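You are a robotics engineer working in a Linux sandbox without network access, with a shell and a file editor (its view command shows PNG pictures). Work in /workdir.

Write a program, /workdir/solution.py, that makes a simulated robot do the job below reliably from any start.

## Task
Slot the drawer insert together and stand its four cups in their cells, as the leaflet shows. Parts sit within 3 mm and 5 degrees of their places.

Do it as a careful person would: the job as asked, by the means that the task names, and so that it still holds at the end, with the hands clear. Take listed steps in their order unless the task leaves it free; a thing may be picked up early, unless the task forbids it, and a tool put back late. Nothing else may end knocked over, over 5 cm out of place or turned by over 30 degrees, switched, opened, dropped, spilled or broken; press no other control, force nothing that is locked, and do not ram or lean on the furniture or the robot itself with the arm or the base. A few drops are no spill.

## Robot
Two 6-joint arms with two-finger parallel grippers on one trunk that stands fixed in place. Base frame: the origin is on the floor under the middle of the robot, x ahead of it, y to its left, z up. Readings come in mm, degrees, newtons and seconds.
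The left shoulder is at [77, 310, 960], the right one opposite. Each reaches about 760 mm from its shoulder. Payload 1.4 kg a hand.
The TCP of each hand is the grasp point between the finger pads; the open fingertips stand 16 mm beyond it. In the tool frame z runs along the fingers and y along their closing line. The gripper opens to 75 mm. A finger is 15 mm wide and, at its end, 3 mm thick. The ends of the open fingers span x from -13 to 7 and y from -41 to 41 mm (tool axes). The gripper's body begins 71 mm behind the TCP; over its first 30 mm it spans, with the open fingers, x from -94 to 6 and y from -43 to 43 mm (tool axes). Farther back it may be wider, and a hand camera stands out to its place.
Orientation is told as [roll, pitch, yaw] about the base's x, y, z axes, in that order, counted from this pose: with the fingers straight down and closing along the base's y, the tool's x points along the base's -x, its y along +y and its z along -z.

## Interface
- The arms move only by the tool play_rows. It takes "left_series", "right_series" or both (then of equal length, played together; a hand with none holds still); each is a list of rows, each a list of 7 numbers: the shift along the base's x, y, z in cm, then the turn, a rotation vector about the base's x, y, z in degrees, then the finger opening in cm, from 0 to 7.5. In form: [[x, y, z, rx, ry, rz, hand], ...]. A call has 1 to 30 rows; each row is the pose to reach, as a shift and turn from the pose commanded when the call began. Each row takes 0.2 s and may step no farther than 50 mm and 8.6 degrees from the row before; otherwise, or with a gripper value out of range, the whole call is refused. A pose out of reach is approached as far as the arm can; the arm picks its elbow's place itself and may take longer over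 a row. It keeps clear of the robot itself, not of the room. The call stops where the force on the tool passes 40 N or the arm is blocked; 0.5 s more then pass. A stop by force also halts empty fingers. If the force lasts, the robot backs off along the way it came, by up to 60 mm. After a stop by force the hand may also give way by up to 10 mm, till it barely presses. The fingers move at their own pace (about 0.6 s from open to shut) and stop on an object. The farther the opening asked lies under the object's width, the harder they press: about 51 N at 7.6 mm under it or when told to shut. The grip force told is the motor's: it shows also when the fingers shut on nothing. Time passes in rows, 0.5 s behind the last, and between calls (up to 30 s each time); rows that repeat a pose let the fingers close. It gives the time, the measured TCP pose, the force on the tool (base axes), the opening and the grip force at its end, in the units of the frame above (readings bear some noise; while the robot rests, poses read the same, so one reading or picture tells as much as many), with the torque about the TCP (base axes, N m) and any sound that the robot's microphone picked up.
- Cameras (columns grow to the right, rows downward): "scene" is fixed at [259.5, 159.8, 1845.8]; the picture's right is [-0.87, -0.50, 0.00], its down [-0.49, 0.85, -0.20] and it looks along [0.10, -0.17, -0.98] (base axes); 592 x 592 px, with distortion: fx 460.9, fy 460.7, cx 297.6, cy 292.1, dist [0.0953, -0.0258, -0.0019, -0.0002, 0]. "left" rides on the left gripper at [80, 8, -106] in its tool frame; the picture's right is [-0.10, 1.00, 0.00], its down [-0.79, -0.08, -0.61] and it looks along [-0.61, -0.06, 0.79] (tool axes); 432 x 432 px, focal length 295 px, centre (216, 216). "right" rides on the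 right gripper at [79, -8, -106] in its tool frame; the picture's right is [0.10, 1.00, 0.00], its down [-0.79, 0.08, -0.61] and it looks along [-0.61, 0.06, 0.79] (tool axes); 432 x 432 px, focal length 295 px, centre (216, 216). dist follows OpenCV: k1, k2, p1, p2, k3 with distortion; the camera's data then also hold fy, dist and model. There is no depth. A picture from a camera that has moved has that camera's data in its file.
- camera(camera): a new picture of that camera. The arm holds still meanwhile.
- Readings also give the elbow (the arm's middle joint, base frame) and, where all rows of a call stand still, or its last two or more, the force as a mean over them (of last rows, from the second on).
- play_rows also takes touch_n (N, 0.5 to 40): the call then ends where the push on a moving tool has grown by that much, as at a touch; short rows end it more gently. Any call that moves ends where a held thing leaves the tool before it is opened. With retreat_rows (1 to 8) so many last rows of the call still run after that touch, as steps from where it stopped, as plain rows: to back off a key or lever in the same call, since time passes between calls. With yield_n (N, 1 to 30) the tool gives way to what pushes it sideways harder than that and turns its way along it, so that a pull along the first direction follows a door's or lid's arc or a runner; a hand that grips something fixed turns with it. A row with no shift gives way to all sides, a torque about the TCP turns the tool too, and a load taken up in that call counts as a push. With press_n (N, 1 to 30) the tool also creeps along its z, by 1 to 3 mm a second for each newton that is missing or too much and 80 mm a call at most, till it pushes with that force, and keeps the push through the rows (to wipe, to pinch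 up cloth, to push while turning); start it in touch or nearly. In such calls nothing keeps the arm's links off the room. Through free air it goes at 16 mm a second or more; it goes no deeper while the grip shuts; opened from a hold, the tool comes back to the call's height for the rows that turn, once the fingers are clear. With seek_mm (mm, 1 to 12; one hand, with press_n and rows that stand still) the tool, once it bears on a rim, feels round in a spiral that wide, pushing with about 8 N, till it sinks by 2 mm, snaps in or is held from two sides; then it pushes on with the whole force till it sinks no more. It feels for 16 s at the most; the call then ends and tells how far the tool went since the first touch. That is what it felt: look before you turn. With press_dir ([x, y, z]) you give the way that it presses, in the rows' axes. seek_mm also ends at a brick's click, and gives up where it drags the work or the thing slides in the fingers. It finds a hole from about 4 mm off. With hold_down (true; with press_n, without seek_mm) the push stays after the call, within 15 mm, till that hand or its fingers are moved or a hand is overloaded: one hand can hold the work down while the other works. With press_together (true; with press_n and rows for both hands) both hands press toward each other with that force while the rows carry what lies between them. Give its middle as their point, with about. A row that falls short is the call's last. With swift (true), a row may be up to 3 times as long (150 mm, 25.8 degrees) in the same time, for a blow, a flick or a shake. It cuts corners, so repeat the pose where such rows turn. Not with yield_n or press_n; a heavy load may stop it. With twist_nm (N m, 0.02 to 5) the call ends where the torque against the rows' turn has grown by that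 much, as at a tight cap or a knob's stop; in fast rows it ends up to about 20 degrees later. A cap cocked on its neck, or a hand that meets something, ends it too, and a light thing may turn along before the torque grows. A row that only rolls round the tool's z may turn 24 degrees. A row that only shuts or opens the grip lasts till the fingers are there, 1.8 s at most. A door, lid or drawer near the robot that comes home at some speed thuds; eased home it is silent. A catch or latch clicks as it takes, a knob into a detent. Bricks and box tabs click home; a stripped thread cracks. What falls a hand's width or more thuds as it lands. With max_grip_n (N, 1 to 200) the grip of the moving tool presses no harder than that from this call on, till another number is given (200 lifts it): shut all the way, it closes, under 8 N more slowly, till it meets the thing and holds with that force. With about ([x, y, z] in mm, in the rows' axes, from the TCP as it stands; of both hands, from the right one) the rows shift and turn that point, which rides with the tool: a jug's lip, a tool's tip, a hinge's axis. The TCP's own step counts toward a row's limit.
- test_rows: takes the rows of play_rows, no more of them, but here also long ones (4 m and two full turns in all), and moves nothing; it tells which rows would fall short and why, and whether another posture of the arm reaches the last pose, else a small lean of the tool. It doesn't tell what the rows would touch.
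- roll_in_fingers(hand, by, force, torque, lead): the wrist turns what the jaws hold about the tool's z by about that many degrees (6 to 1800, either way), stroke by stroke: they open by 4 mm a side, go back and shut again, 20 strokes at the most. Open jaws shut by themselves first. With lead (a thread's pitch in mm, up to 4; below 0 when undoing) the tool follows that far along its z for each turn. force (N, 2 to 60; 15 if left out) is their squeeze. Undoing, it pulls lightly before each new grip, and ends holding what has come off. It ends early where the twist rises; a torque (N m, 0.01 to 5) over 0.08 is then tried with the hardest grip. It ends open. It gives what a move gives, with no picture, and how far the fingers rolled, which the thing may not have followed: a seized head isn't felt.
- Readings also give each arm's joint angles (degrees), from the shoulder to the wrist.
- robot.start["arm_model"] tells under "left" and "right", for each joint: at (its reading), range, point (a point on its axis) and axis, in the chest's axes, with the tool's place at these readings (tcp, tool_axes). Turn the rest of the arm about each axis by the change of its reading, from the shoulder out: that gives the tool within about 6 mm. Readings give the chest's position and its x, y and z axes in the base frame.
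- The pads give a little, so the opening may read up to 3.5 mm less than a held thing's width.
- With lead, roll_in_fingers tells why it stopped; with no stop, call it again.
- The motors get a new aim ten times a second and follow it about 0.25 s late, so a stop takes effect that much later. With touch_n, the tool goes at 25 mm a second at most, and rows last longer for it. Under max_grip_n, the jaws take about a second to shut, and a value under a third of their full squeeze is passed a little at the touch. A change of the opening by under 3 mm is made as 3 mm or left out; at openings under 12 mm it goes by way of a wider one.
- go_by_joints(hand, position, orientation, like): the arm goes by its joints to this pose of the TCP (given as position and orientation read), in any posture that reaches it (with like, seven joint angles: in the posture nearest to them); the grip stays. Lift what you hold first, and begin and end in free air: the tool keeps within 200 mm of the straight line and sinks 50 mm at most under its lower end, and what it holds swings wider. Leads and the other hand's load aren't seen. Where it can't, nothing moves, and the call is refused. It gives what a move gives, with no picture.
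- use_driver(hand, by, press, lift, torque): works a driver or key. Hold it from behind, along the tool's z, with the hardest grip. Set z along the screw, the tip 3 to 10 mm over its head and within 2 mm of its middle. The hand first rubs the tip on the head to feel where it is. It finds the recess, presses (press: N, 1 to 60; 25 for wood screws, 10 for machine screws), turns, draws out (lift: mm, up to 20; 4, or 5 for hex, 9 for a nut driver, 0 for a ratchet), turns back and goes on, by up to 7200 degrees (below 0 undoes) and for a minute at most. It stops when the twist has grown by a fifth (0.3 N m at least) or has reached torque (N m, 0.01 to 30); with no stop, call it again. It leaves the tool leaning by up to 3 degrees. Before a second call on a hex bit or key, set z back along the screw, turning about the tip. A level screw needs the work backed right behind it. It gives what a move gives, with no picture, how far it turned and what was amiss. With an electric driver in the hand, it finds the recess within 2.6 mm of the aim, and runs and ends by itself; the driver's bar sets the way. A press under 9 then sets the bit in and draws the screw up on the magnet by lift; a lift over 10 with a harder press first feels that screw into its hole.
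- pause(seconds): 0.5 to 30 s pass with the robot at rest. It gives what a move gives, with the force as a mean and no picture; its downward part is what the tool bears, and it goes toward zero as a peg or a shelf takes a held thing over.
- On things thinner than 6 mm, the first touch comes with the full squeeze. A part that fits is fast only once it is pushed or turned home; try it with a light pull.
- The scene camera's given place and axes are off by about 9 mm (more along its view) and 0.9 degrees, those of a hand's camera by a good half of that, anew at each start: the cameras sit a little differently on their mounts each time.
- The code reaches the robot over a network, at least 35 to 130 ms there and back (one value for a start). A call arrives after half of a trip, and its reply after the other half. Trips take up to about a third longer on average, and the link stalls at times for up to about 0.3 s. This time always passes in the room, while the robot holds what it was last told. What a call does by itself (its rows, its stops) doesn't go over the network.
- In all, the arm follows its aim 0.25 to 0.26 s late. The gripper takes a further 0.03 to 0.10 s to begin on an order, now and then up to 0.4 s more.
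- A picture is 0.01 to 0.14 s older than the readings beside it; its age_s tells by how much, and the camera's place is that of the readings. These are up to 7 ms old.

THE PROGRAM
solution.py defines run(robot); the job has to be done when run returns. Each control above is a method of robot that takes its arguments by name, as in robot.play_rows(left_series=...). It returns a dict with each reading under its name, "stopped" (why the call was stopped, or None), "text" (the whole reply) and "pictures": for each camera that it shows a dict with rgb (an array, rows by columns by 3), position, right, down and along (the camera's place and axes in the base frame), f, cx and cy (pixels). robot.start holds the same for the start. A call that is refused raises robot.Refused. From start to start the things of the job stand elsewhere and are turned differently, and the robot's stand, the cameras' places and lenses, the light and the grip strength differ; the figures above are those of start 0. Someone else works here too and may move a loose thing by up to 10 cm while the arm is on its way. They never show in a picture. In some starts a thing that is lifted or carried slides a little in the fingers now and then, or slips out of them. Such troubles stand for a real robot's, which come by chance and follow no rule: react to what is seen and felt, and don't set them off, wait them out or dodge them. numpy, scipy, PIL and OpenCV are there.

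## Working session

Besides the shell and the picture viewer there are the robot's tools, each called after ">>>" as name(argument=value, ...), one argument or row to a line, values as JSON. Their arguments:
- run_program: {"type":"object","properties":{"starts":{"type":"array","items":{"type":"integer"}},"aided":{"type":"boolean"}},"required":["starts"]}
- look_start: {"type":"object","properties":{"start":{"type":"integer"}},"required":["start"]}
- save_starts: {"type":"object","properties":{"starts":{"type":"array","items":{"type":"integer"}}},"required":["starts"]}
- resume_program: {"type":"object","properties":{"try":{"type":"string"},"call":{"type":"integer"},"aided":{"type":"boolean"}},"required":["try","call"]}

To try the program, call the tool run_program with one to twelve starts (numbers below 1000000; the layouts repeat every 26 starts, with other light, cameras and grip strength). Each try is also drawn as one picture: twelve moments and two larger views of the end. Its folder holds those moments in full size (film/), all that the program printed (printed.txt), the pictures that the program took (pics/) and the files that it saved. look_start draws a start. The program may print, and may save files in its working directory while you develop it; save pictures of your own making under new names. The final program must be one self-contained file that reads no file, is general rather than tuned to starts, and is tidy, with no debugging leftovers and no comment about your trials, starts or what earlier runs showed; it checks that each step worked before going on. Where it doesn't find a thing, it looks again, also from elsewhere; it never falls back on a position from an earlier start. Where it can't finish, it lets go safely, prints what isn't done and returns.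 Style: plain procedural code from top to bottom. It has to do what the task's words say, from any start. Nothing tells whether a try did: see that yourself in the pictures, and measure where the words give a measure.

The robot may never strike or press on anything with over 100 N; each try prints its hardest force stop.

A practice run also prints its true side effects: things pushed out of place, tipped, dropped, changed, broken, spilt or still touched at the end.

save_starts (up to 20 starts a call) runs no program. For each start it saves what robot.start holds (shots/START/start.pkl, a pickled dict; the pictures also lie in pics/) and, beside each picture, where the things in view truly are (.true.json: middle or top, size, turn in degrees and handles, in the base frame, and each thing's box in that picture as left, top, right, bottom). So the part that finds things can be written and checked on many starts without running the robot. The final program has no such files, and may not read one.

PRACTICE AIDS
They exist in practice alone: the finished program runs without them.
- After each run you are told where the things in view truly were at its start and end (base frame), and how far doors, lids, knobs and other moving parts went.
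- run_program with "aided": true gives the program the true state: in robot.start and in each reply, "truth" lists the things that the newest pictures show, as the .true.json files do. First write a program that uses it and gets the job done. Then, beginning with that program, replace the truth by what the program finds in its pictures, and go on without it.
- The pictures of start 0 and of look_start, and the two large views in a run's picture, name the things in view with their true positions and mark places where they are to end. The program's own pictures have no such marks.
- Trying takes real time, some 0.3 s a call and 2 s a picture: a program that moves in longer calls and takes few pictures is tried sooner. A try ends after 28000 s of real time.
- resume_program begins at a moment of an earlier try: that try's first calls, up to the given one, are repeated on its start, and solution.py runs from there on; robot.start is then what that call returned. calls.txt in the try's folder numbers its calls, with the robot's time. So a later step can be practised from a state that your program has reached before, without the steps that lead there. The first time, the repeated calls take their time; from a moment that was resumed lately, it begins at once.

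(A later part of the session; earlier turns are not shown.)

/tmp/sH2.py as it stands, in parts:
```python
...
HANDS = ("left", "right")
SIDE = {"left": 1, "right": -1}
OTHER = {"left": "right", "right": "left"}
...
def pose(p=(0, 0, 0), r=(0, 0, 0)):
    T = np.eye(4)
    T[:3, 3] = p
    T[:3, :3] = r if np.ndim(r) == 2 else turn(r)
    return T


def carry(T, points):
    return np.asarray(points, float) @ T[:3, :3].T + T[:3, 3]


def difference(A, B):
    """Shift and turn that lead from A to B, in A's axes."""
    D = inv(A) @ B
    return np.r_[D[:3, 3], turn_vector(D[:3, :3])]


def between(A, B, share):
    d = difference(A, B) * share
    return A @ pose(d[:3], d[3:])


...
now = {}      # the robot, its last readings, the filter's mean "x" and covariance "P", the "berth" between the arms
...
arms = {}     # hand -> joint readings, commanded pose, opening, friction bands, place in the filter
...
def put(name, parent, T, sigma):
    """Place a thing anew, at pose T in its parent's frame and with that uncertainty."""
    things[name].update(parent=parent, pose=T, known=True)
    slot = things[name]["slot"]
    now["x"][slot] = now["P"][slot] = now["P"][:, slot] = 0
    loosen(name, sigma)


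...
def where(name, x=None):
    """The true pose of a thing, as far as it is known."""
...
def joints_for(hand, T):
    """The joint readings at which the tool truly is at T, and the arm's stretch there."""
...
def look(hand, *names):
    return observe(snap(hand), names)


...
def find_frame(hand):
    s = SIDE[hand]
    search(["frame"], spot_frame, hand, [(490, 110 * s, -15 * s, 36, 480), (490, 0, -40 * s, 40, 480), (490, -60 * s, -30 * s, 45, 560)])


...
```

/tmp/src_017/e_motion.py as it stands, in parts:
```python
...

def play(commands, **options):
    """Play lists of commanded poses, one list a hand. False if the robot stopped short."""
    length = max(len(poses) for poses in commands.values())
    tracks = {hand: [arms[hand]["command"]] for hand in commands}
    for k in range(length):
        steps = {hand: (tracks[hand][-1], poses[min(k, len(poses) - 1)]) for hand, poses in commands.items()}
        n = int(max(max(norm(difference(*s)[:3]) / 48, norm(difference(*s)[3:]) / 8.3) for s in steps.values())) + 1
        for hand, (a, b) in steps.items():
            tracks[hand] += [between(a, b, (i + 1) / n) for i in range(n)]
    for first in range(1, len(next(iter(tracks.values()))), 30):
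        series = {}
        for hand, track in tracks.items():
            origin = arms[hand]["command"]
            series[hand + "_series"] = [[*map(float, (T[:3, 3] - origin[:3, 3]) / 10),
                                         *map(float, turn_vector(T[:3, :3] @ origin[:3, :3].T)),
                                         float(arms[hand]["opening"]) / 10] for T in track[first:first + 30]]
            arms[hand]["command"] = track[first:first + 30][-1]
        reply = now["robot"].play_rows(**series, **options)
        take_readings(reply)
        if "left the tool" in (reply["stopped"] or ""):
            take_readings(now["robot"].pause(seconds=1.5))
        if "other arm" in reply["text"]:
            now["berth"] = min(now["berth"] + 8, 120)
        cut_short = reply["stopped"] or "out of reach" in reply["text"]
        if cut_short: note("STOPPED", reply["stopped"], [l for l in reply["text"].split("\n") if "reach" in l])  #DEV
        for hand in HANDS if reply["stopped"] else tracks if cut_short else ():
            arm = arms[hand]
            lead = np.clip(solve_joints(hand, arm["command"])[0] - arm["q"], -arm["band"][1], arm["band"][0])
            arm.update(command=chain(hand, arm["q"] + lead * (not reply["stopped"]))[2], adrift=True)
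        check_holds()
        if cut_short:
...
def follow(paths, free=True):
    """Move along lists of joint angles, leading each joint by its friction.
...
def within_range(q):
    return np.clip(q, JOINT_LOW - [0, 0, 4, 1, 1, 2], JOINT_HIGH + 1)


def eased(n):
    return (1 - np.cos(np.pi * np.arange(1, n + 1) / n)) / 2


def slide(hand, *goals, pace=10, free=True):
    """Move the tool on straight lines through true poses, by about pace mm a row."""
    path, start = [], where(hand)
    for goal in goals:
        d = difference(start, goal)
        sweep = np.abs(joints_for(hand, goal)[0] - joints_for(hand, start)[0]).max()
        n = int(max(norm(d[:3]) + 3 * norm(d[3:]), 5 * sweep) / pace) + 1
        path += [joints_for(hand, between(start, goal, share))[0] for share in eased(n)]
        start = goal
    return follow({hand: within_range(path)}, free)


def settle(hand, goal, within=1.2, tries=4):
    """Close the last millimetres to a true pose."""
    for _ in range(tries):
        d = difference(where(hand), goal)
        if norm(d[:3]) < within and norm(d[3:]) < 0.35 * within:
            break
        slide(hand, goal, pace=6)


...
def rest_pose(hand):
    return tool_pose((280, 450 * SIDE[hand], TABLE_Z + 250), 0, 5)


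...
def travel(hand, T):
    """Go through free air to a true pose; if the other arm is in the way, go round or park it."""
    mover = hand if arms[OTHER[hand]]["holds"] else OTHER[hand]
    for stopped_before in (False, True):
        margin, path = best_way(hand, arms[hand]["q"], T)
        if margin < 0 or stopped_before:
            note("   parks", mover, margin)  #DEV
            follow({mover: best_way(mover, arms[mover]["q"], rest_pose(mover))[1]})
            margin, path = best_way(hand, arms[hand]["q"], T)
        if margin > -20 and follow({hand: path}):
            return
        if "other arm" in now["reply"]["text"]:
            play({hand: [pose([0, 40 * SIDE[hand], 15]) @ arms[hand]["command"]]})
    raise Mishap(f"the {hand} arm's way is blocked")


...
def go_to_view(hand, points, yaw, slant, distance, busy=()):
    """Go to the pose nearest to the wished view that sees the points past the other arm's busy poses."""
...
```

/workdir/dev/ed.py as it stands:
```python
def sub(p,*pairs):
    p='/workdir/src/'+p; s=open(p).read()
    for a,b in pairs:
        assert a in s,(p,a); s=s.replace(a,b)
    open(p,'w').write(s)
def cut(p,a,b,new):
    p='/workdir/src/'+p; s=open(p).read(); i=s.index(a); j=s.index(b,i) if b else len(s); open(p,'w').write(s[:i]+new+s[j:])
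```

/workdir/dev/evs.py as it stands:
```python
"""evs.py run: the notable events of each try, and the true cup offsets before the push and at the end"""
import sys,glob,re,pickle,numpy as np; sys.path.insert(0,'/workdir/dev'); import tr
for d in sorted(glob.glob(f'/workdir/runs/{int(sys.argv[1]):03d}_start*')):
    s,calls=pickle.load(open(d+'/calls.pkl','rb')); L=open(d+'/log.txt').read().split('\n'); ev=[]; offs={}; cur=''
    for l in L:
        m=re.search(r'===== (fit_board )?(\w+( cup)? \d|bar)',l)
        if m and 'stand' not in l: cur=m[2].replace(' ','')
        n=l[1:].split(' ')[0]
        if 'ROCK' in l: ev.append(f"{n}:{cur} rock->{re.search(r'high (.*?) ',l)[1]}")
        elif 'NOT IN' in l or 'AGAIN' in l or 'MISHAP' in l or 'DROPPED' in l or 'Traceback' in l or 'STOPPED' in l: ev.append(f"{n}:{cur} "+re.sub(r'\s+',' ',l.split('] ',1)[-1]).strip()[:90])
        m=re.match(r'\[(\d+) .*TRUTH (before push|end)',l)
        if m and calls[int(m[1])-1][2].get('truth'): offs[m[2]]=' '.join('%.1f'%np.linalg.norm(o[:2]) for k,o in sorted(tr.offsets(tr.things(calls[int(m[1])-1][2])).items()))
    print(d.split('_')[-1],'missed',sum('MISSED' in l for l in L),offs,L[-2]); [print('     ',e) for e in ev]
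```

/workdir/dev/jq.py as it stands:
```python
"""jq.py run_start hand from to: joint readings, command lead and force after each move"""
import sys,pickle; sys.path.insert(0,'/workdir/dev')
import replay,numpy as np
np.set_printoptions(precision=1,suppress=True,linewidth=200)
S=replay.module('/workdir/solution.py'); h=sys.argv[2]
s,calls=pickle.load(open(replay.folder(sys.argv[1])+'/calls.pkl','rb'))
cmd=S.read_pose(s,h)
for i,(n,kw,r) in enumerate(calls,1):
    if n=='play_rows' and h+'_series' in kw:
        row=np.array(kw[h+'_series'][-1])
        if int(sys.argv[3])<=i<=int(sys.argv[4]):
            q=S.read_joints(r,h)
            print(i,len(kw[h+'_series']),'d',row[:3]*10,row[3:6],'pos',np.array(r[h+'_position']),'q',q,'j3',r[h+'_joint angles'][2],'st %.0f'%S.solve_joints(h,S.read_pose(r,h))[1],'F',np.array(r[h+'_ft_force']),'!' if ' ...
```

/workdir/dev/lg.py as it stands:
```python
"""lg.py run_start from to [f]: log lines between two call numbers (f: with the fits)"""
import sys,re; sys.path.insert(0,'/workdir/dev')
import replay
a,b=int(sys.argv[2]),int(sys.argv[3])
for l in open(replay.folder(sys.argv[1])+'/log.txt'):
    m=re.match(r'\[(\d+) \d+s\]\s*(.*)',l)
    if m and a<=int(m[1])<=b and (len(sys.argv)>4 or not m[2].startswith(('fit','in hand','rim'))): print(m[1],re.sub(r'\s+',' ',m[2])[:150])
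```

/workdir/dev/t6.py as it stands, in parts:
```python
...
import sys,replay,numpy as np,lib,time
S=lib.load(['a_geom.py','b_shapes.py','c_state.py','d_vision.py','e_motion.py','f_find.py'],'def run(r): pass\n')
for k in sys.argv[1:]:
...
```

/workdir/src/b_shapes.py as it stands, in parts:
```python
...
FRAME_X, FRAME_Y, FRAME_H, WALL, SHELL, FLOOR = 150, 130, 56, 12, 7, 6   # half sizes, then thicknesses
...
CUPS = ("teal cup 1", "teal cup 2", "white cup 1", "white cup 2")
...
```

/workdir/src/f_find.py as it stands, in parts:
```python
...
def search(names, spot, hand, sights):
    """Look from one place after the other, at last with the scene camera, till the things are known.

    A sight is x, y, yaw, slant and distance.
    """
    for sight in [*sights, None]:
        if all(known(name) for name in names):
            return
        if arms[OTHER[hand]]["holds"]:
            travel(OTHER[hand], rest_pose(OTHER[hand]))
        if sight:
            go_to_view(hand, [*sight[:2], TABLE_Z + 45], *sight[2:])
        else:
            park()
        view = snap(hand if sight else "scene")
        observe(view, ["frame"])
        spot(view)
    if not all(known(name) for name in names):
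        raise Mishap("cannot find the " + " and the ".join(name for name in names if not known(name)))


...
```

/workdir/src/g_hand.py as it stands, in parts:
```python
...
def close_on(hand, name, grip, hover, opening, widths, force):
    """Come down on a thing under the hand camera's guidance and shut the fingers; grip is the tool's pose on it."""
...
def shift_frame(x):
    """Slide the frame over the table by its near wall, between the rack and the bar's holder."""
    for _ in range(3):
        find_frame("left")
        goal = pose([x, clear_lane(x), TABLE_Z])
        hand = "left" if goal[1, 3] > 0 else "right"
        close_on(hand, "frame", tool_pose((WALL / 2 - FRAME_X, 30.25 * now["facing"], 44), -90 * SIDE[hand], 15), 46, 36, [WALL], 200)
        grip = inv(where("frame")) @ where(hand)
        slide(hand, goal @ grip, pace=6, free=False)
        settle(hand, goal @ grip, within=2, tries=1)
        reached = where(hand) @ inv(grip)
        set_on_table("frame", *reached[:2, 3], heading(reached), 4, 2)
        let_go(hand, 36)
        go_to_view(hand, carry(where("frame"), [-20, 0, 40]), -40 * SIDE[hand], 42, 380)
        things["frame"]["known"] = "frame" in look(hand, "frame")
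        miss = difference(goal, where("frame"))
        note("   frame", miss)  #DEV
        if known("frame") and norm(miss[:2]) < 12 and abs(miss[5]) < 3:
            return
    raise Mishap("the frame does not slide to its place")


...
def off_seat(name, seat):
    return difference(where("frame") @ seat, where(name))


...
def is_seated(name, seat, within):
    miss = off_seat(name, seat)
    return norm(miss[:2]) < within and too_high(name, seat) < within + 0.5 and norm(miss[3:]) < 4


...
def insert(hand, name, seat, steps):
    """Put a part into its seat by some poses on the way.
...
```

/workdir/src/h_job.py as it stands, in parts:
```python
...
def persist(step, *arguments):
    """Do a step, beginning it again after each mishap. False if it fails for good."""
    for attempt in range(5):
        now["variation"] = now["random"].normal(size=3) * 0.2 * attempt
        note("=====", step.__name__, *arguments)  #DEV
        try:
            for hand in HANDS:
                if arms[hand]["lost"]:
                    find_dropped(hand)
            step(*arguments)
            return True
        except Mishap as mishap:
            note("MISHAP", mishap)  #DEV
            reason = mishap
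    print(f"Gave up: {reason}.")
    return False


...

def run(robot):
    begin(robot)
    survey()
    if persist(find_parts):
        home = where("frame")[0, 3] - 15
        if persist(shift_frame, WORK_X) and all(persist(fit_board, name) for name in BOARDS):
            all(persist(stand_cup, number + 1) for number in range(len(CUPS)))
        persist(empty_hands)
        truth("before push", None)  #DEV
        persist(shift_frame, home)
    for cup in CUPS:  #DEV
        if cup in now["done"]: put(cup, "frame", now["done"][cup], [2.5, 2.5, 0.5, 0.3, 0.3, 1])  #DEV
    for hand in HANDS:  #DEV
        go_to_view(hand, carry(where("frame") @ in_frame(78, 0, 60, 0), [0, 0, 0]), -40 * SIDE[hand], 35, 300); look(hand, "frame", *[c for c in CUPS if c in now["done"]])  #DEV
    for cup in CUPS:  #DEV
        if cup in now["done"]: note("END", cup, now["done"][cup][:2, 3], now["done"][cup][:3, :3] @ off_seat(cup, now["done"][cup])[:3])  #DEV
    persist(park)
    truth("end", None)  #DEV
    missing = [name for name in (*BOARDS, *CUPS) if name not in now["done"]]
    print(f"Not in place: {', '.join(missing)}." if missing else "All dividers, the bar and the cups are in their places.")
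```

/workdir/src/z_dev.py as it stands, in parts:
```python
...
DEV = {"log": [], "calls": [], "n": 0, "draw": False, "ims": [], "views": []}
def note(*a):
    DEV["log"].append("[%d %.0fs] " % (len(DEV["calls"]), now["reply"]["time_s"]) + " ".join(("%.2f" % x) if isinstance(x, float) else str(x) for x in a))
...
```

>>> run_program(
  starts=[211,215,219,216],
  aided=true,
)

```text
start 211: the program ran to its end; ended at 1164 s after 818 calls; force stops 0; side effects: none; picture: runs/019_start211/film.png
truly, at the start (base frame, mm): insert frame middle [499.0, -97.0, 768.0], turned -93.0 degrees; short divider middle [525.0, 179.0, 765.0], turned 0.0 degrees; short divider middle [525.0, 111.0, 765.0], turned 0.0 degrees; long divider middle [525.0, 213.0, 765.0], turned 0.0 degrees; long divider middle [525.0, 145.0, 765.0], turned 0.0 degrees; long divider middle [525.0, 77.0, 765.0], turned 0.0 degrees; walnut rest bar middle [525.0, -260.0, 757.0], turned 0.0 degrees; teal insert cup middle [689.0, -347.0, 773.0], turned 77.0 degrees; white insert cup middle [354.0, -297.0, 773.0], turned -14.0 degrees; white insert cup middle [517.0, -360.0, 773.0], turned -175.0 degrees; teal insert cup middle [410.0, -392.0, 773.0], turned 84.0 degrees; brown mailer left front ear middle [397.0, -578.0, 741.0], turned to -0.0 degrees (shut 90.0, open 0.0); brown mailer front wall middle [396.0, -700.0, 741.0], turned to 0.0 degrees (shut 90.0, open 0.0); brown mailer left wall top middle [490.0, -533.0, 741.0], turned to 0.0 degrees (shut 90.0, open 0.0); brown mailer left inner wall middle [490.0, -498.0, 741.0], turned to 0.0 degrees (shut 90.0, open 0.0); brown mailer left outer wall middle [490.0, -569.0, 741.0], turned to 0.0 degrees (shut 90.0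, open 0.0)
truly, at the end (base frame, mm): insert frame middle [475.0, -95.0, 768.0], turned -92.0 degrees; short divider middle [490.0, -95.0, 771.0], turned -92.0 degrees; short divider middle [553.0, -97.0, 771.0], turned -92.0 degrees; long divider middle [477.0, -34.0, 771.0], turned -2.0 degrees; long divider middle [475.0, -95.0, 771.0], turned -2.0 degrees; long divider middle [473.0, -155.0, 771.0], turned -2.0 degrees; walnut rest bar middle [405.0, -93.0, 789.0], turned 88.0 degrees; teal insert cup middle [519.0, -186.0, 779.0], turned 88.0 degrees; white insert cup middle [584.0, -128.0, 779.0], turned -1.0 degrees; white insert cup middle [521.0, -66.0, 779.0], turned 178.0 degrees; teal insert cup middle [587.0, -8.0, 779.0], turned 89.0 degrees; brown mailer left front ear middle [397.0, -578.0, 741.0], turned to -0.0 degrees (shut 90.0, open 0.0); brown mailer left inner wall middle [490.0, -498.0, 741.0], turned to 0.0 degrees (shut 90.0, open 0.0); brown mailer left wall top middle [490.0, -533.0, 741.0], turned to 0.0 degrees (shut 90.0, open 0.0); brown mailer left outer wall middle [490.0, -569.0, 741.0], turned to 0.0 degrees (shut 90.0, open 0.0); brown mailer front wall middle [396.0, -700.0, 741.0], turned to 0.0 degrees (shut 90.0, open 0.0)
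truly, parts that move: brown mailer left front ear turns from 90 (shut) to 0 (open) degrees: -0 at the start, -0 to -0 on the way, -0 at the end; brown mailer front wall turns from 90 (shut) to 0 (open) degrees: 0 at the start, 0 to 0 on the way, 0 at the end; brown mailer left wall top turns from 90 (shut) to 0 (open) degrees: 0 at the start, 0 to 0 on the way, 0 at the end; brown mailer left inner wall turns from 90 (shut) to 0 (open) degrees: 0 at the start, 0 to 0 on the way, 0 at the end; brown mailer left outer wall turns from 90 (shut) to 0 (open) degrees: 0 at the start, 0 to 0 on the way, 0 at the end; brown mailer left back ear turns from 90 (shut) to 0 (open) degrees: 0 at the start, 0 to 0 on the way, 0 at the end; brown mailer left lid wing turns from 90 (shut) to 0 (open) degrees: 0 at the start, 0 to 0 on the way, 0 at the end
All dividers, the bar and the cups are in their places.

start 215: the program ran to its end; ended at 1212 s after 801 calls; force stops 0; side effects: none; picture: runs/019_start215/film.png
truly, at the start (base frame, mm): insert frame middle [537.0, 116.0, 768.0], turned -87.0 degrees; short divider middle [525.0, 379.0, 765.0], turned 0.0 degrees; short divider middle [525.0, 311.0, 765.0], turned 0.0 degrees; long divider middle [525.0, 413.0, 765.0], turned 0.0 degrees; long divider middle [525.0, 345.0, 765.0], turned 0.0 degrees; long divider middle [525.0, 277.0, 765.0], turned 0.0 degrees; walnut rest bar middle [525.0, -60.0, 757.0], turned 0.0 degrees; teal insert cup middle [607.0, -145.0, 773.0], turned 89.0 degrees; white insert cup middle [436.0, -113.0, 773.0], turned -169.0 degrees; white insert cup middle [774.0, -144.0, 773.0], turned -102.0 degrees; teal insert cup middle [370.0, -258.0, 773.0], turned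 176.0 degrees; brown mailer left front ear middle [397.0, -378.0, 741.0], turned to -0.0 degrees (shut 90.0, open 0.0); brown mailer front wall middle [396.0, -500.0, 741.0], turned to 0.0 degrees (shut 90.0, open 0.0); brown mailer left outer wall middle [490.0, -369.0, 741.0], turned to 0.0 degrees (shut 90.0, open 0.0); brown mailer middle [490.0, -500.0, 741.0], turned -90.0 degrees; brown mailer right front ear middle [397.0, -622.0, 741.0], turned to -0.0 degrees (shut 90.0, open 0.0)
truly, at the end (base frame, mm): insert frame middle [515.0, 105.0, 768.0], turned -91.0 degrees; short divider middle [530.0, 105.0, 771.0], turned -91.0 degrees; short divider middle [593.0, 104.0, 771.0], turned -91.0 degrees; long divider middle [516.0, 166.0, 771.0], turned -1.0 degrees; long divider middle [515.0, 106.0, 771.0], turned -1.0 degrees; long divider middle [514.0, 45.0, 771.0], turned -1.0 degrees; walnut rest bar middle [445.0, 107.0, 789.0], turned 89.0 degrees; teal insert cup middle [559.0, 15.0, 779.0], turned 89.0 degrees; white insert cup middle [624.0, 73.0, 779.0], turned -91.0 degrees; white insert cup middle [560.0, 135.0, 779.0], turned -91.0 degrees; teal insert cup middle [625.0, 195.0, 779.0], turned -90.0 degrees; brown mailer front wall middle [396.0, -500.0, 741.0], turned to 0.0 degrees (shut 90.0, open 0.0); brown mailer left front ear middle [397.0, -378.0, 741.0], turned to -0.0 degrees (shut 90.0, open 0.0); brown mailer right front ear middle [397.0, -622.0, 741.0], turned to -0.0 degrees (shut 90.0, open 0.0); brown mailer middle [490.0, -500.0, 741.0], turned -90.0 degrees; brown mailer left outer wall middle [490.0, -369.0, 741.0], turned to 0.0 degrees (shut 90.0, open 0.0)
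truly, parts that move: brown mailer left front ear turns from 90 (shut) to 0 (open) degrees: -0 at the start, -0 to -0 on the way, -0 at the end; brown mailer front wall turns from 90 (shut) to 0 (open) degrees: 0 at the start, 0 to 0 on the way, 0 at the end; brown mailer left outer wall turns from 90 (shut) to 0 (open) degrees: 0 at the start, 0 to 0 on the way, 0 at the end; brown mailer right front ear turns from 90 (shut) to 0 (open) degrees: -0 at the start, -0 to -0 on the way, -0 at the end; brown mailer left inner wall turns from 90 (shut) to 0 (open) degrees: 0 at the start, 0 to 0 on the way, 0 at the end; brown mailer left wall top turns from 90 (shut) to 0 (open) degrees: 0 at the start, 0 to 0 on the way, 0 at the end; brown mailer left back ear turns from 90 (shut) to 0 (open) degrees: 0 at the start, 0 to 0 on the way, 0 at the end; brown mailer left lid wing turns from 90 (shut) to 0 (open) degrees: 0 at the start, 0 to 0 on the way, 0 at the end
All dividers, the bar and the cups are in their places.

start 219: the program ran to its end; ended at 1289 s after 813 calls; force stops 0; side effects: none; picture: runs/019_start219/film.png
truly, at the start (base frame, mm): insert frame middle [539.0, -50.0, 768.0], turned 87.0 degrees; short divider middle [525.0, 229.0, 765.0], turned 0.0 degrees; short divider middle [525.0, 161.0, 765.0], turned 0.0 degrees; long divider middle [525.0, 263.0, 765.0], turned 0.0 degrees; long divider middle [525.0, 195.0, 765.0], turned 0.0 degrees; long divider middle [525.0, 127.0, 765.0], turned 0.0 degrees; walnut rest bar middle [525.0, -210.0, 757.0], turned 0.0 degrees; teal insert cup middle [385.0, -343.0, 773.0], turned -105.0 degrees; white insert cup middle [362.0, -242.0, 773.0], turned -4.0 degrees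; white insert cup middle [766.0, -288.0, 773.0], turned 163.0 degrees; teal insert cup middle [582.0, -298.0, 773.0], turned -94.0 degrees; brown mailer left front ear middle [397.0, -528.0, 741.0], turned to -0.0 degrees (shut 90.0, open 0.0); brown mailer front wall middle [396.0, -650.0, 741.0], turned to 0.0 degrees (shut 90.0, open 0.0); brown mailer left wall top middle [490.0, -483.0, 741.0], turned to 0.0 degrees (shut 90.0, open 0.0); brown mailer left outer wall middle [490.0, -519.0, 741.0], turned to 0.0 degrees (shut 90.0, open 0.0); brown mailer left inner wall middle [490.0, -448.0, 741.0], turned to 0.0 degrees (shut 90.0, open 0.0)
truly, at the end (base frame, mm): insert frame middle [515.0, -39.0, 768.0], turned 90.0 degrees; short divider middle [499.0, -39.0, 771.0], turned -90.0 degrees; short divider middle [436.0, -39.0, 771.0], turned -90.0 degrees; long divider middle [514.0, -100.0, 771.0], turned 180.0 degrees; long divider middle [514.0, -39.0, 771.0], turned 180.0 degrees; long divider middle [515.0, 21.0, 771.0], turned 180.0 degrees; walnut rest bar middle [584.0, -40.0, 789.0], turned 90.0 degrees; teal insert cup middle [469.0, 52.0, 779.0], turned -1.0 degrees; white insert cup middle [468.0, -69.0, 779.0], turned 0.0 degrees; white insert cup middle [405.0, -9.0, 779.0], turned -91.0 degrees; teal insert cup middle [404.0, -129.0, 779.0], turned -91.0 degrees; brown mailer left front ear middle [397.0, -528.0, 741.0], turned to -0.0 degrees (shut 90.0, open 0.0); brown mailer left inner wall middle [490.0, -448.0, 741.0], turned to 0.0 degrees (shut 90.0, open 0.0); brown mailer left wall top middle [490.0, -483.0, 741.0], turned to 0.0 degrees (shut 90.0, open 0.0); brown mailer left outer wall middle [490.0, -519.0, 741.0], turned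 to 0.0 degrees (shut 90.0, open 0.0); brown mailer front wall middle [396.0, -650.0, 741.0], turned to 0.0 degrees (shut 90.0, open 0.0)
truly, parts that move: brown mailer left front ear turns from 90 (shut) to 0 (open) degrees: -0 at the start, -0 to -0 on the way, -0 at the end; brown mailer front wall turns from 90 (shut) to 0 (open) degrees: 0 at the start, 0 to 0 on the way, 0 at the end; brown mailer left wall top turns from 90 (shut) to 0 (open) degrees: 0 at the start, 0 to 0 on the way, 0 at the end; brown mailer left outer wall turns from 90 (shut) to 0 (open) degrees: 0 at the start, 0 to 0 on the way, 0 at the end; brown mailer left inner wall turns from 90 (shut) to 0 (open) degrees: 0 at the start, 0 to 0 on the way, 0 at the end; brown mailer left back ear turns from 90 (shut) to 0 (open) degrees: 0 at the start, 0 to 0 on the way, 0 at the end; brown mailer left lid wing turns from 90 (shut) to 0 (open) degrees: 0 at the start, 0 to 0 on the way, 0 at the end
All dividers, the bar and the cups are in their places.

start 216: the program ran to its end; ended at 1287 s after 842 calls; force stops 0; side effects: none; picture: runs/019_start216/film.png
truly, at the start (base frame, mm): insert frame middle [510.0, 4.0, 768.0], turned -89.0 degrees; short divider middle [525.0, 279.0, 765.0], turned 0.0 degrees; short divider middle [525.0, 211.0, 765.0], turned 0.0 degrees; long divider middle [525.0, 313.0, 765.0], turned 0.0 degrees; long divider middle [525.0, 245.0, 765.0], turned 0.0 degrees; long divider middle [525.0, 177.0, 765.0], turned 0.0 degrees; walnut rest bar middle [525.0, -160.0, 757.0], turned 0.0 degrees; teal insert cup middle [782.0, -263.0, 773.0], turned 73.0 degrees; white insert cup middle [388.0, -226.0, 773.0], turned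 58.0 degrees; white insert cup middle [614.0, -325.0, 773.0], turned 93.0 degrees; teal insert cup middle [507.0, -224.0, 773.0], turned -108.0 degrees; brown mailer left front ear middle [397.0, -478.0, 741.0], turned to -0.0 degrees (shut 90.0, open 0.0); brown mailer front wall middle [396.0, -600.0, 741.0], turned to 0.0 degrees (shut 90.0, open 0.0); brown mailer left outer wall middle [490.0, -469.0, 741.0], turned to 0.0 degrees (shut 90.0, open 0.0); brown mailer left wall top middle [490.0, -433.0, 741.0], turned to 0.0 degrees (shut 90.0, open 0.0); brown mailer left inner wall middle [490.0, -398.0, 741.0], turned to 0.0 degrees (shut 90.0, open 0.0)
truly, at the end (base frame, mm): insert frame middle [484.0, 6.0, 768.0], turned -90.0 degrees; short divider middle [499.0, 6.0, 771.0], turned -90.0 degrees; short divider middle [562.0, 6.0, 771.0], turned -90.0 degrees; long divider middle [484.0, 67.0, 771.0], turned 0.0 degrees; long divider middle [484.0, 6.0, 771.0], turned 0.0 degrees; long divider middle [484.0, -54.0, 771.0], turned 0.0 degrees; walnut rest bar middle [414.0, 6.0, 789.0], turned 90.0 degrees; teal insert cup middle [531.0, -84.0, 779.0], turned 90.0 degrees; white insert cup middle [593.0, -24.0, 779.0], turned 90.0 degrees; white insert cup middle [531.0, 37.0, 779.0], turned 90.0 degrees; teal insert cup middle [594.0, 96.0, 779.0], turned -90.0 degrees; brown mailer left front ear middle [397.0, -478.0, 741.0], turned to -0.0 degrees (shut 90.0, open 0.0); brown mailer front wall middle [396.0, -600.0, 741.0], turned to 0.0 degrees (shut 90.0, open 0.0); brown mailer left wall top middle [490.0, -433.0, 741.0], turned to 0.0 degrees (shut 90.0, open 0.0); brown mailer left outer wall middle [490.0, -469.0, 741.0], turned to 0.0 degrees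 (shut 90.0, open 0.0); brown mailer left inner wall middle [490.0, -398.0, 741.0], turned to 0.0 degrees (shut 90.0, open 0.0)
truly, parts that move: brown mailer left front ear turns from 90 (shut) to 0 (open) degrees: -0 at the start, -0 to -0 on the way, -0 at the end; brown mailer front wall turns from 90 (shut) to 0 (open) degrees: 0 at the start, 0 to 0 on the way, 0 at the end; brown mailer left outer wall turns from 90 (shut) to 0 (open) degrees: 0 at the start, 0 to 0 on the way, 0 at the end; brown mailer left wall top turns from 90 (shut) to 0 (open) degrees: 0 at the start, 0 to 0 on the way, 0 at the end; brown mailer left inner wall turns from 90 (shut) to 0 (open) degrees: 0 at the start, 0 to 0 on the way, 0 at the end; brown mailer left back ear turns from 90 (shut) to 0 (open) degrees: 0 at the start, 0 to 0 on the way, 0 at the end; brown mailer left lid wing turns from 90 (shut) to 0 (open) degrees: 0 at the start, 0 to 0 on the way, 0 at the end; brown mailer tuck flap turns from 90 (shut) to 0 (open) degrees: -0 at the start, -0 to -0 on the way, -0 at the end
All dividers, the bar and the cups are in their places.
```

```bash
cd /workdir; sed -i '/^FORCE = True/d' src/z_dev.py; sed -i '/if FORCE and attempt/d' src/g_hand.py; python3 dev/evs.py 19 | grep -v "AGAIN [slbtw][hoae][onrai]" ; python3 dev/evs.py 19 | grep "AGAIN seat"; grep -h "grip" runs/019_start211/log.txt | cut -c1-110 | head -24; python3 dev/lg.py 18_191 335 367 | cut -c1-140; python3 dev/jq.py 18_191 right 342 362 | cut -c1-200
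```

```text
start211 missed 3 {'before push': '0.1 0.2 1.0 0.3', 'end': '0.6 0.9 1.5 1.2'} cpu 156
      478:whitecup1 rock->10.0
      478:whitecup1 NOT IN
      677:tealcup2 MISHAP the teal cup 2 is not where it was
      784:shift_frame4 STOPPED None ['right hand out of reach, approached as far as the arm can: row 10 (row 10: 
      785:shift_frame4 STOPPED None ['right hand out of reach, approached as far as the arm can: row 1 (row 1: th
      787:shift_frame4 STOPPED None ['right hand out of reach, approached as far as the arm can: row 1 (row 1: th
start215 missed 1 {'before push': '0.4 1.1 1.9 2.0', 'end': '1.3 0.2 2.0 1.5'} cpu 145
      399:bar rock->1.2
start216 missed 1 {'before push': '0.1 1.0 0.7 1.0', 'end': '1.0 0.5 0.8 0.8'} cpu 150
      633:whitecup2 MISHAP the white cup 2 is not where it was
start219 missed 1 {'before push': '1.8 0.2 0.9 1.1', 'end': '1.2 0.2 0.4 1.0'} cpu 151
      581:tealcup1 AGAIN seat teal cup 1 [ 1.8 -1.15 -0.06] [-0.04 0.06 -0.46] True
      584:tealcup1 AGAIN seat teal cup 1 [ 1.72 -1.22 -0.03] [-0.06 0.08 -0.61] True
[18 33s]    grip frame [-0.85 -0.4  -0.65  0.15 -0.23  0.1 ] gap 12.00 51.30
[35 64s]    grip short 1 [ 1.04 -0.97  0.43 -0.07  0.02  0.21] gap 5.10 50.60
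[99 134s]    grip short 1 [ 0.4  -0.61  0.07  0.04 -0.07  0.17] gap 5.10 51.00
[117 162s]    grip short 2 [ 0.55  0.27  0.97 -0.1   0.09  0.06] gap 5.10 51.00
[171 229s]    grip short 2 [-0.58  0.15 -0.02  0.06  0.05  0.08] gap 5.10 50.80
[192 259s]    grip long 1 [-0.44  0.37  1.25  0.01  0.02  0.02] gap 5.40 51.10
[239 321s]    grip long 1 [-0.07 -0.17 -0.41 -0.1  -0.17  0.16] gap 5.10 51.10
[259 350s]    grip long 2 [-0.27  0.11  0.12  0.07 -0.07 -0.12] gap 5.10 50.80
[305 406s]    grip long 2 [-0.91 -0.62 -0.8   0.24 -0.03 -0.2 ] gap 5.40 50.70
[325 436s]    grip long 3 [ 1.31  0.09  0.69 -0.03  0.2   0.01] gap 5.10 50.90
[369 491s]    grip long 3 [ 0.49 -0.52 -0.23 -0.1  -0.11  0.06] gap 5.40 51.20
[389 523s]    grip bar [ 1.09  0.12  1.21 -0.03  0.18 -0.03] gap 5.10 51.20
[431 593s]    grip bar [-0.07  0.55  0.29 -0.14 -0.18  0.01] gap 5.10 50.70
[452 630s]    grip white cup 1 [ 0.99 -0.12  0.16  0.07  0.13 -0.13] gap 51.00 44.30
[524 739s]    grip teal cup 1 [ 0.82 -0.37  0.38 -0.06  0.23 -0.13] gap 51.00 44.90
[571 811s]    grip teal cup 1 [-0.55  0.21 -0.04  0.05 -0.1   0.06] gap 50.70 44.30
[601 848s]    grip white cup 2 [ 0.08  1.03  0.33 -0.11  0.   -0.03] gap 51.00 44.90
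[652 921s]    grip white cup 2 [-0.79 -0.27 -0.2   0.07 -0.19  0.22] gap 51.00 43.80
[689 966s]    grip teal cup 2 [-1.03  0.22 -0.92 -0.19 -0.26  0.14] gap 51.00 45.10
[739 1034s]    grip teal cup 2 [ 0.86 -0.57  0.3   0.03 -0.03 -0.06] gap 51.00 45.10
[783 1088s]    grip frame [-1.48 -1.18 -0.55  0.11 -0.23 -0.15] gap 11.70 51.20
[802 1125s]    grip frame [ 0.27  1.39  0.06  0.08 -0.04 -0.04] gap 12.00 50.90
337 step [ 1.46 -0.66 2.78 0.79 -0.43 -0.13] high 3.3 F [-9.1 -4.7 -0.9]
340 step [-1.26 -1.47 -1.6 -0.1 0.01 -0.07] high -1.6 F [-3.4 -2.5 1.4]
345 centre [-1.51 -1.18 2.03]
350 centre [1.17 0.41 4.53]
355 centre [1.77 0.79 4.75]
360 centre [-2.36 -1.08 0.63]
360 tilt [-0.15 0.35 0.01] tool [-0. 1.]
361 TRUTH held white cup 1
363 TRUTH open white cup 1
366 TRUTH risen white cup 1
367 SEAT white cup 1 [-2.09 -0.91 0.01] [-0.02 -0.01 0.02] True
367 ===== stand_cup 2
367 ===== teal cup 1 [ 471.2 -269.94] [109.5 90.75]
367 view right 4.18 35 250
342 3 d [-0.18 -0.09 -2.4 ] [-0.08  0.16 -0.  ] pos [538.6 -67.7 833.9] q [26.01 48.76 70.12 35.13 -6.9  25.5 ] j3 0.0 st 455 F [ 0.  -0.9  2.1] 
343 3 d [ 0.89 -3.    2.29] [-1.11  0.12 -0.44] pos [536.9 -68.6 830.4] q [26.08 49.08 70.18 35.38 -7.11 25.5 ] j3 0.0 st 455 F [-5.9 -3.1  0. ] 
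346 3 d [-0.47  3.08  1.22] [0.85 0.37 0.42] pos [536.  -68.5 829.2] q [26.07 49.34 69.87 35.85 -6.91 25.5 ] j3 0.0 st 456 F [-9.5 -4.5 -0.9] 
347 3 d [13.55  3.58 32.13] [ 1.39 -4.74 -0.43] pos [541.6 -66.5 837.2] q [26.02 49.19 68.62 36.03 -6.99 25.5 ] j3 0.0 st 458 F [-2.2 -1.6 -2.6] 
348 4 d [ -7.88  -3.88 -10.48] [-0.76  1.54 -0.  ] pos [540.2 -67.3 834.5] q [26.01 49.21 69.11 35.8  -7.   25.5 ] j3 0.0 st 457 F [ 8.2  5.  -0.2] 
351 3 d [-5.91 -2.95 -1.98] [-0.72  1.46 -0.  ] pos [537.8 -68.7 833.6] q [25.99 49.19 69.19 36.39 -7.   25.5 ] j3 0.0 st 457 F [ 4.3  2.5 -1.2] 
352 3 d [5.77 2.65 2.04] [ 0.69 -1.39 -0.02] pos [537.9 -68.6 833.6] q [26.   49.2  69.18 36.38 -7.   25.5 ] j3 0.0 st 457 F [ 0.7  1.  -1.6] 
353 3 d [1.1  0.54 0.45] [ 0.13 -0.27 -0.  ] pos [540.8 -67.2 834.5] q [25.99 49.2  69.18 35.58 -7.   25.5 ] j3 0.0 st 457 F [ 7.   2.8 -0.1] 
356 3 d [-5.59 -2.74 -1.98] [-0.67  1.37 -0.  ] pos [537.2 -68.6 831.5] q [26.02 49.09 69.92 35.62 -6.99 25.5 ] j3 0.0 st 456 F [ 8.2  3.5 -1.7] 
357 3 d [  0.39   0.19 -19.99] [-0.79  1.6  -0.  ] pos [536.6 -68.7 828.4] q [26.08 49.43 69.91 35.6  -7.11 25.5 ] j3 0.0 st 455 F [-8.2 -4.9 -0.1] 
358 4 d [ 7.    3.44 29.53] [ 1.45 -2.95 -0.  ] pos [537.1 -68.2 830.8] q [26.08 49.28 69.69 35.8  -7.01 25.5 ] j3 0.0 st 456 F [ 0.8 -0.6 -4. ] 
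362 5 d [0. 0. 0.] [0. 0. 0.] pos [537.8 -67.8 832.4] q [26.1  49.11 69.67 35.76 -7.1  25.6 ] j3 0.0 st 456 F [ 2.4  1.4 -2.4] 
```

```bash
cd /workdir; grep STOPPED runs/019_start211/log.txt runs/017_start174/log.txt | cut -c1-420; python3 dev/jq.py 19_211 right 776 792 | cut -c1-200; python3 dev/jq.py 17_174 right 455 465 | cut -c1-200; python3 dev/lg.py 19_211 776 806 | cut -c1-120; grep -n "JOINT_LOW\|JOINT_HIGH" src/a_geom.py; grep -h "STOPPED" runs/01[6-9]*/log.txt | sed 's/.*(row [0-9]*: //' | cut -c1-60 | sed 's/[0-9.]\+/N/g' | sort | uniq -c
```

```text
runs/019_start211/log.txt:[784 1091s] STOPPED None ['right hand out of reach, approached as far as the arm can: row 10 (row 10: the arm would meet the other arm; short by 3.0 mm and 0.0 degrees)']
runs/019_start211/log.txt:[785 1092s] STOPPED None ['right hand out of reach, approached as far as the arm can: row 1 (row 1: the arm would meet the other arm; short by 6.0 mm and 1.0 degrees)']
runs/019_start211/log.txt:[787 1094s] STOPPED None ['right hand out of reach, approached as far as the arm can: row 1 (row 1: the arm would meet the other arm; short by 24.0 mm and 2.0 degrees)']
runs/017_start174/log.txt:[461 725s] STOPPED None ["right hand out of reach, approached as far as the arm can: row 1 (row 1: the arm can't take that pose from this posture; short by 0.0 mm and 3.0 degrees)"]
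776 3 d [ 3.82  3.73 -5.99] [-0.52  0.53 -0.  ] pos [290.8 -69.8 828.8] q [ 44.6   20.21 115.61  36.3   10.7  -42.1 ] j3 0.0 st 326 F [-5.1 -3.   0.6] 
777 3 d [ 6.38  5.66 -0.52] [ 1.25 -1.43 -0.03] pos [293.4 -67.5 828.6] q [ 44.51  20.32 115.5   35.59  10.8  -42.1 ] j3 0.0 st 326 F [-3.5 -3.3  1. ] 
778 3 d [-5.81 -5.62 -0.52] [-1.35  1.38  0.01] pos [292.7 -68.3 828.5] q [ 44.52  20.41 115.41  35.91  10.71 -41.9 ] j3 0.0 st 326 F [-3.1 -1.7  0.5] 
779 9 d [ -2.16  -2.7  -51.29] [ 0.12 -0.28  0.86] pos [292.8 -68.2 782.2] q [ 44.57  26.4  119.5   25.5   10.69 -42.2 ] j3 0.0 st 312 F [-1.   1.2  2.2] 
780 3 d [1.83 2.17 3.89] [-0.32  0.31  0.05] pos [290.8 -70.1 781.8] q [ 44.59  26.71 119.11  26.61  10.69 -42.4 ] j3 0.0 st 313 F [-4.6 -2.3  0.5] 
781 3 d [3.72 4.41 0.02] [ 0.98 -0.85 -0.75] pos [293.6 -67.1 781.9] q [ 44.57  26.92 118.73  26.11  10.78 -42.3 ] j3 0.0 st 315 F [-2.5 -1.5  0.9] 
782 3 d [-4.58 -4.43  9.56] [ 0.04 -0.03 -0.08] pos [293.2 -67.8 782.8] q [ 44.51  26.68 118.86  26.28  10.81 -42.3 ] j3 0.0 st 314 F [ 3.7  3.4 -1.9] 
783 8 d [0. 0. 0.] [0. 0. 0.] pos [292.  -68.3 783. ] q [ 44.5   26.5  119.09  26.29  11.   -42.3 ] j3 0.0 st 313 F [ 4.5  5.1 -0.3] 
784 12 d [52.74  4.8  -9.11] [-0.25  0.98  1.38] pos [331.7 -64.2 782.9] q [ 40.46  33.02 108.16  32.75  11.88 -46.21] j3 0.0 st 351 F [-10.2  -2.3   1.9] !
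785 5 d [14.81  0.23 -0.02] [ 1.19 -1.55  0.43] pos [331.7 -64.2 782.9] q [ 40.47  33.04 108.12  32.79  11.88 -46.3 ] j3 0.0 st 351 F [-8.2 -2.6  1.4] !
786 5 d [0. 0. 0.] [0. 0. 0.] pos [337.8 -65.7 783. ] q [ 39.77  33.35 107.55  32.82  11.89 -47.7 ] j3 0.0 st 353 F [-5.1 -3.3  1.6] 
787 10 d [  6.09  -2.5  100.98] [ 1.08 -1.58  0.66] pos [337.9 -65.7 783.1] q [ 39.76  33.34 107.54  32.82  11.88 -47.7 ] j3 0.0 st 353 F [-4.6 -2.8  1.5] !
788 5 d [0. 0. 0.] [0. 0. 0.] pos [338.2 -65.6 783. ] q [ 39.72  33.36 107.52  32.79  11.91 -47.7 ] j3 0.0 st 353 F [-3.1 -0.5  2.3] 
789 21 d [  -3.54 -118.22  186.81] [  0.6   -1.15 -50.46] pos [ 331.  -184.2  964.1] q [ 22.02   2.97 104.3   60.52   5.81 -14.7 ] j3 0.0 st 363 F [-4.1 -0.2 -1.5] 
792 12 d [ -2.43 120.95 -87.44] [-0.32  0.12 50.01] pos [332.1 -69.  880.3] q [ 39.9   21.74 100.44  50.71  11.7  -46.1 ] j3 0.0 st 375 F [-3.9 -3.9 -0.2] 
457 3 d [ 3.55 -3.21  0.91] [ 0.91 -0.33 -1.13] pos [538.9  40.1 812.4] q [ 40.88  57.86  63.31  24.62 -28.01  34.09] j3 0.0 st 468 F [ 6.   6.5 -2. ] 
461 5 d [-0.  0. -0.] [0. 0. 0.] pos [538.8  40.6 811.8] q [ 40.9   57.95  63.2   24.69 -27.89  34.  ] j3 0.0 st 469 F [ 0.4  1.1 -0.8] !
463 10 d [-3.02  0.84 91.43] [0.41 0.75 1.51] pos [542.4  42.8 905.3] q [ 40.56  56.79  43.29  46.79 -26.71  33.3 ] j3 0.0 st 499 F [ 3.5  3.6 -1.8] 
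464 5 d [0. 0. 0.] [0. 0. 0.] pos [542.   43.3 904.7] q [ 40.63  56.84  43.3   46.78 -26.79  33.31] j3 0.0 st 499 F [-0.3  0.6 -0.7] 
783 grip frame [-1.48 -1.18 -0.55 0.11 -0.23 -0.15] gap 11.70 51.20
784 STOPPED None ['right hand out of reach, approached as far as the arm can: row 10 (row 10: the arm would meet the oth
785 STOPPED None ['right hand out of reach, approached as far as the arm can: row 1 (row 1: the arm would meet the other
787 STOPPED None ['right hand out of reach, approached as far as the arm can: row 1 (row 1: the arm would meet the other
788 view right 40 42 380
790 frame [-13.6 -0.92 -0. 0. 0. -0.75]
790 parks left -55.35
802 grip frame [ 0.27 1.39 0.06 0.08 -0.04 -0.04] gap 12.00 50.90
82:JOINT_LOW = np.array([-120, -80, 24, -84, -82, -113])
83:JOINT_HIGH = np.array([120, 112, 168, 85, 82, 113])
      1 [N Ns] STOPPED stopped in row N (left hand): the held th
      1 [N Ns] STOPPED stopped in row N (left hand): the held thin
      2 joint N at its end (N is at the shoulder); short by N mm a
      1 the arm can't take that pose from this posture; short by N
      8 the arm would meet the other arm; short by N mm and N d
     17 the arm would meet the other arm; short by N mm and N de
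      2 the arm would meet the robot's body; short by N mm and N
```

```bash
cd /workdir; grep -c "STOPPED" runs/01[6-9]*/log.txt | grep -v ":0"; grep -h "STOPPED" runs/016_start1{3[01379],38,4,5}*/log.txt runs/017*/log.txt | sed 's/out of reach, approached as far as the arm can//' | cut -c1-170; cat src/a_geom.py | sed -n 1,20p;  sed -n 74,131p src/a_geom.py
```

```text
runs/016_start132/log.txt:16
runs/016_start133/log.txt:3
runs/016_start140/log.txt:1
runs/016_start147/log.txt:4
runs/016_start155/log.txt:2
runs/017_start167/log.txt:1
runs/017_start168/log.txt:1
runs/017_start174/log.txt:1
runs/019_start211/log.txt:3
[702 972s] STOPPED None ['right hand : row 6 (row 6: the arm would meet the other arm; short by 5.0 mm and 0.0 degrees)']
[703 973s] STOPPED None ['right hand : row 2 (row 2: the arm would meet the other arm; short by 6.0 mm and 0.0 degrees)']
[705 976s] STOPPED None ['right hand : row 1 (row 1: the arm would meet the other arm; short by 22.0 mm and 2.0 degrees)']
[335 484s] STOPPED None ['left hand : row 13 (row 13: joint 4 at its end (1 is at the shoulder); short by 6.0 mm and 1.0 degrees)']
[194 287s] STOPPED stopped in row 7 (left hand): the held thing left the tool; the commanded pose is now the measured one []
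[1139 1565s] STOPPED None ['right hand : row 10 (row 10: the arm would meet the other arm; short by 4.0 mm and 0.0 degrees)']
[1140 1566s] STOPPED None ['right hand : row 2 (row 2: the arm would meet the other arm; short by 8.0 mm and 0.0 degrees)']
[1142 1569s] STOPPED None ['right hand : row 1 (row 1: the arm would meet the other arm; short by 13.0 mm and 1.0 degrees)']
[563 909s] STOPPED None ["left hand : row 11 (row 11: the arm would meet the robot's body; short by 23.0 mm and 6.0 degrees)"]
[565 915s] STOPPED None ["left hand : row 11 (row 11: the arm would meet the robot's body; short by 22.0 mm and 5.0 degrees)"]
[218 368s] STOPPED None ['right hand : row 19 (row 19: the arm would meet the other arm; short by 4.0 mm and 5.0 degrees)']
[43 77s] STOPPED stopped in row 6 (left hand): the held thing left the tool; the commanded pose is now the measured one []
[461 725s] STOPPED None ["right hand : row 1 (row 1: the arm can't take that pose from this posture; short by 0.0 mm and 3.0 degrees)"]
"""Slot the drawer insert together and stand its four cups in their cells.

One Kalman filter holds the true poses of both arms, the cameras and all parts. It is fed by
fitting the parts' edges to the pictures. While one hand works, the other one watches.
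Lengths are in mm, angles in degrees, poses are 4 x 4 matrices in the base frame.
"""
from itertools import product

import cv2
import numpy as np
from numpy.linalg import inv, norm
from scipy.ndimage import maximum_filter1d
from scipy.spatial.transform import Rotation

HANDS = ("left", "right")
SIDE = {"left": 1, "right": -1}
OTHER = {"left": "right", "right": "left"}


class Mishap(Exception):
    return np.array([[x, y, z] for x in box[:2] for y in box[2:4] for z in box[4:]], float)


# ---------------------------------------------------------------- arm kinematics

AXES = np.array([[0, 0, 1], [0, 1, 0], [0, 1, 0], [0, 1, 0], [-1, 0, 0], [0, 0, 1]], float)
LINKS = np.array([[20, 0, 0], [0, 0, 264], [-60, 0, 245], [0, 0, 74], [0, 0, 0], [44, 0, 166.3]])
UPPER_ARM, FOREARM, ELBOW_ZERO = 264.0, 252.24, 13.76
JOINT_LOW = np.array([-120, -80, 24, -84, -82, -113])
JOINT_HIGH = np.array([120, 112, 168, 85, 82, 113])


def shoulder_axis(hand):
    return np.array([60.0, 300 * SIDE[hand], 960])


def chain(hand, q):
    """Joint axes, a point on each, and the tool's pose."""
    R, p, axes, points = np.eye(3), shoulder_axis(hand), [], []
    for axis, link, angle in zip(AXES, LINKS, q):
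        axes.append(R @ axis)
        points.append(p)
        R = R @ turn(axis * angle)
        p = p + R @ link
    return np.array(axes), np.array(points), pose(p, R)


def solve_joints(hand, T):
    """Joint angles for a tool pose, and the distance from the shoulder to the wrist."""
    x, z = T[:3, 0], T[:3, 2]
    wrist = carry(T, -LINKS[5]) - shoulder_axis(hand)
    swing = np.arctan2(wrist[1], wrist[0])
    out = np.array([np.cos(swing), np.sin(swing), 0])
    across = np.array([-out[1], out[0], 0])
    link = np.array([z @ out, z[2]])
    link /= norm(link)
    end = np.array([norm(wrist[:2]) - LINKS[0, 0], wrist[2]]) - LINKS[3, 2] * link
    bend = np.arccos(np.clip((end @ end - UPPER_ARM ** 2 - FOREARM ** 2) / (2 * UPPER_ARM * FOREARM), -1, 1))
    lift = np.arctan2(*end) - np.arctan2(FOREARM * np.sin(bend), UPPER_ARM + FOREARM * np.cos(bend))
    hinge = np.cross(across, z)
    q = np.degrees([swing, lift, bend, np.arctan2(*link) % (2 * np.pi) - lift - bend,
                    np.arcsin(z @ across), np.arctan2(np.cross(hinge, x) @ z, hinge @ x)])
    return q + [0, 0, ELBOW_ZERO, -ELBOW_ZERO, 0, 0], norm(end)


def point_jacobian(hand, q, point=(0, 0, 0)):
    """Shift of a point on the tool, and the tool's turn, for one degree of each joint."""
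    axes, points, T = chain(hand, q)
    return np.vstack([np.radians(np.cross(axes, carry(T, point) - points)).T, axes.T])


def wrist_load(hand, q):
    """Torque of the hand's weight about each joint (N m), for the three wrist joints only."""
    axes, points, T = chain(hand, q)
    torque = (np.cross(carry(T, [-35, 0, -100]) - points, [0, 0, -0.009]) * axes).sum(1)
    return torque * [0, 0, 0, 1, 1, 1]
```

```bash
cd /workdir; grep -n "slide(" src/*.py | grep -E "if |= |return " ; python3 - <<'E'
import sys; sys.path.insert(0,'dev')
from ed import *
e='e_motion.py'
cut(e,'def slide(','def settle(','''def back_off(hand):
    play({hand: [pose([0, 40 * SIDE[hand], 15]) @ arms[hand]["command"]]})


def slide(hand, *goals, pace=10, free=True):
    """Move the tool on straight lines through true poses, by about pace mm a row. An idle arm makes way for it."""
    for _ in range(3):
        path, start = [], where(hand)
        for goal in goals:
            d = difference(start, goal)
            sweep = np.abs(joints_for(hand, goal)[0] - joints_for(hand, start)[0]).max()
            n = int(max(norm(d[:3]) + 3 * norm(d[3:]), 5 * sweep) / pace) + 1
            path += [joints_for(hand, between(start, goal, share))[0] for share in eased(n)]
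            start = goal
        if follow({hand: within_range(path)}, free) or not arms_met() or arms[OTHER[hand]]["holds"]:
            return
        back_off(OTHER[hand])


''')
sub(e,('''        if "other arm" in now["reply"]["text"]:
            play({hand: [pose([0, 40 * SIDE[hand], 15]) @ arms[hand]["command"]]})
''','''        if arms_met():
            back_off(hand)
'''),
('''        if "other arm" in reply["text"]:
''','''        if arms_met():
'''),
('''def play(commands''','''def arms_met():
    return "other arm" in now["reply"]["text"]


def play(commands'''),
('''            arms[hand]["command"] = track[first:first + 30][-1]
        reply = now["robot"].play_rows(**series, **options)
''','''        reply = now["robot"].play_rows(**series, **options)
        for hand, track in tracks.items():
            arms[hand]["command"] = track[first:first + 30][-1]
'''))
sub('g_hand.py',('''        close_on(hand, "frame", tool_pose''','''        travel(OTHER[hand], rest_pose(OTHER[hand]))
        close_on(hand, "frame", tool_pose'''))
h='h_job.py'
sub(h,('except Mishap as mishap','except (Mishap, now["robot"].Refused) as mishap'),
('''def run(robot):''','''def inspect():
    """Look the insert over from both sides, and strike off the parts that do not sit in their places."""
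    find_frame("left")
    for name, seat in now["done"].items():
        put(name, "frame", seat, [2, 2, 0.5, 0.3, 0.3, 1] if name in CUPS else [0.7, 0.3, 1, 0.3, 0.3, 0.1])
    seen = []
    for hand in HANDS:
        go_to_view(hand, carry(where("frame"), [0, 0, FRAME_H]), -40 * SIDE[hand], 35, 340)
        seen += look(hand, "frame", *now["done"])
    for name, seat in now["done"].items(): note("END", name, seat[:2, 3], seat[:3, :3] @ off_seat(name, seat)[:3], seen.count(name))  #DEV
    now["done"] = {name: seat for name, seat in now["done"].items() if name in seen and is_seated(name, seat, 3)}


def run(robot):'''))
cut(h,'    for cup in CUPS:  #DEV','    persist(park)','        persist(inspect)\n')
E
python3 dev/build.py; python3 dev/lint.py; tail -22 src/h_job.py
```

```text
src/g_hand.py:114:    allow_slide(name, *((0.3, 0.6) if sunk else (1, 25 / size_of(name)[0] + 0.6)))
1814 lines
shadows centre in true_tool
unused ['os']
twice ['run'] longest line 200
    for hand in HANDS:
        go_to_view(hand, carry(where("frame"), [0, 0, FRAME_H]), -40 * SIDE[hand], 35, 340)
        seen += look(hand, "frame", *now["done"])
    for name, seat in now["done"].items(): note("END", name, seat[:2, 3], seat[:3, :3] @ off_seat(name, seat)[:3], seen.count(name))  #DEV
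    now["done"] = {name: seat for name, seat in now["done"].items() if name in seen and is_seated(name, seat, 3)}


def run(robot):
    begin(robot)
    survey()
    if persist(find_parts):
        home = where("frame")[0, 3] - 15
        if persist(shift_frame, WORK_X) and all(persist(fit_board, name) for name in BOARDS):
            all(persist(stand_cup, number + 1) for number in range(len(CUPS)))
        persist(empty_hands)
        truth("before push", None)  #DEV
        persist(shift_frame, home)
        persist(inspect)
    persist(park)
    truth("end", None)  #DEV
    missing = [name for name in (*BOARDS, *CUPS) if name not in now["done"]]
    print(f"Not in place: {', '.join(missing)}." if missing else "All dividers, the bar and the cups are in their places.")
```

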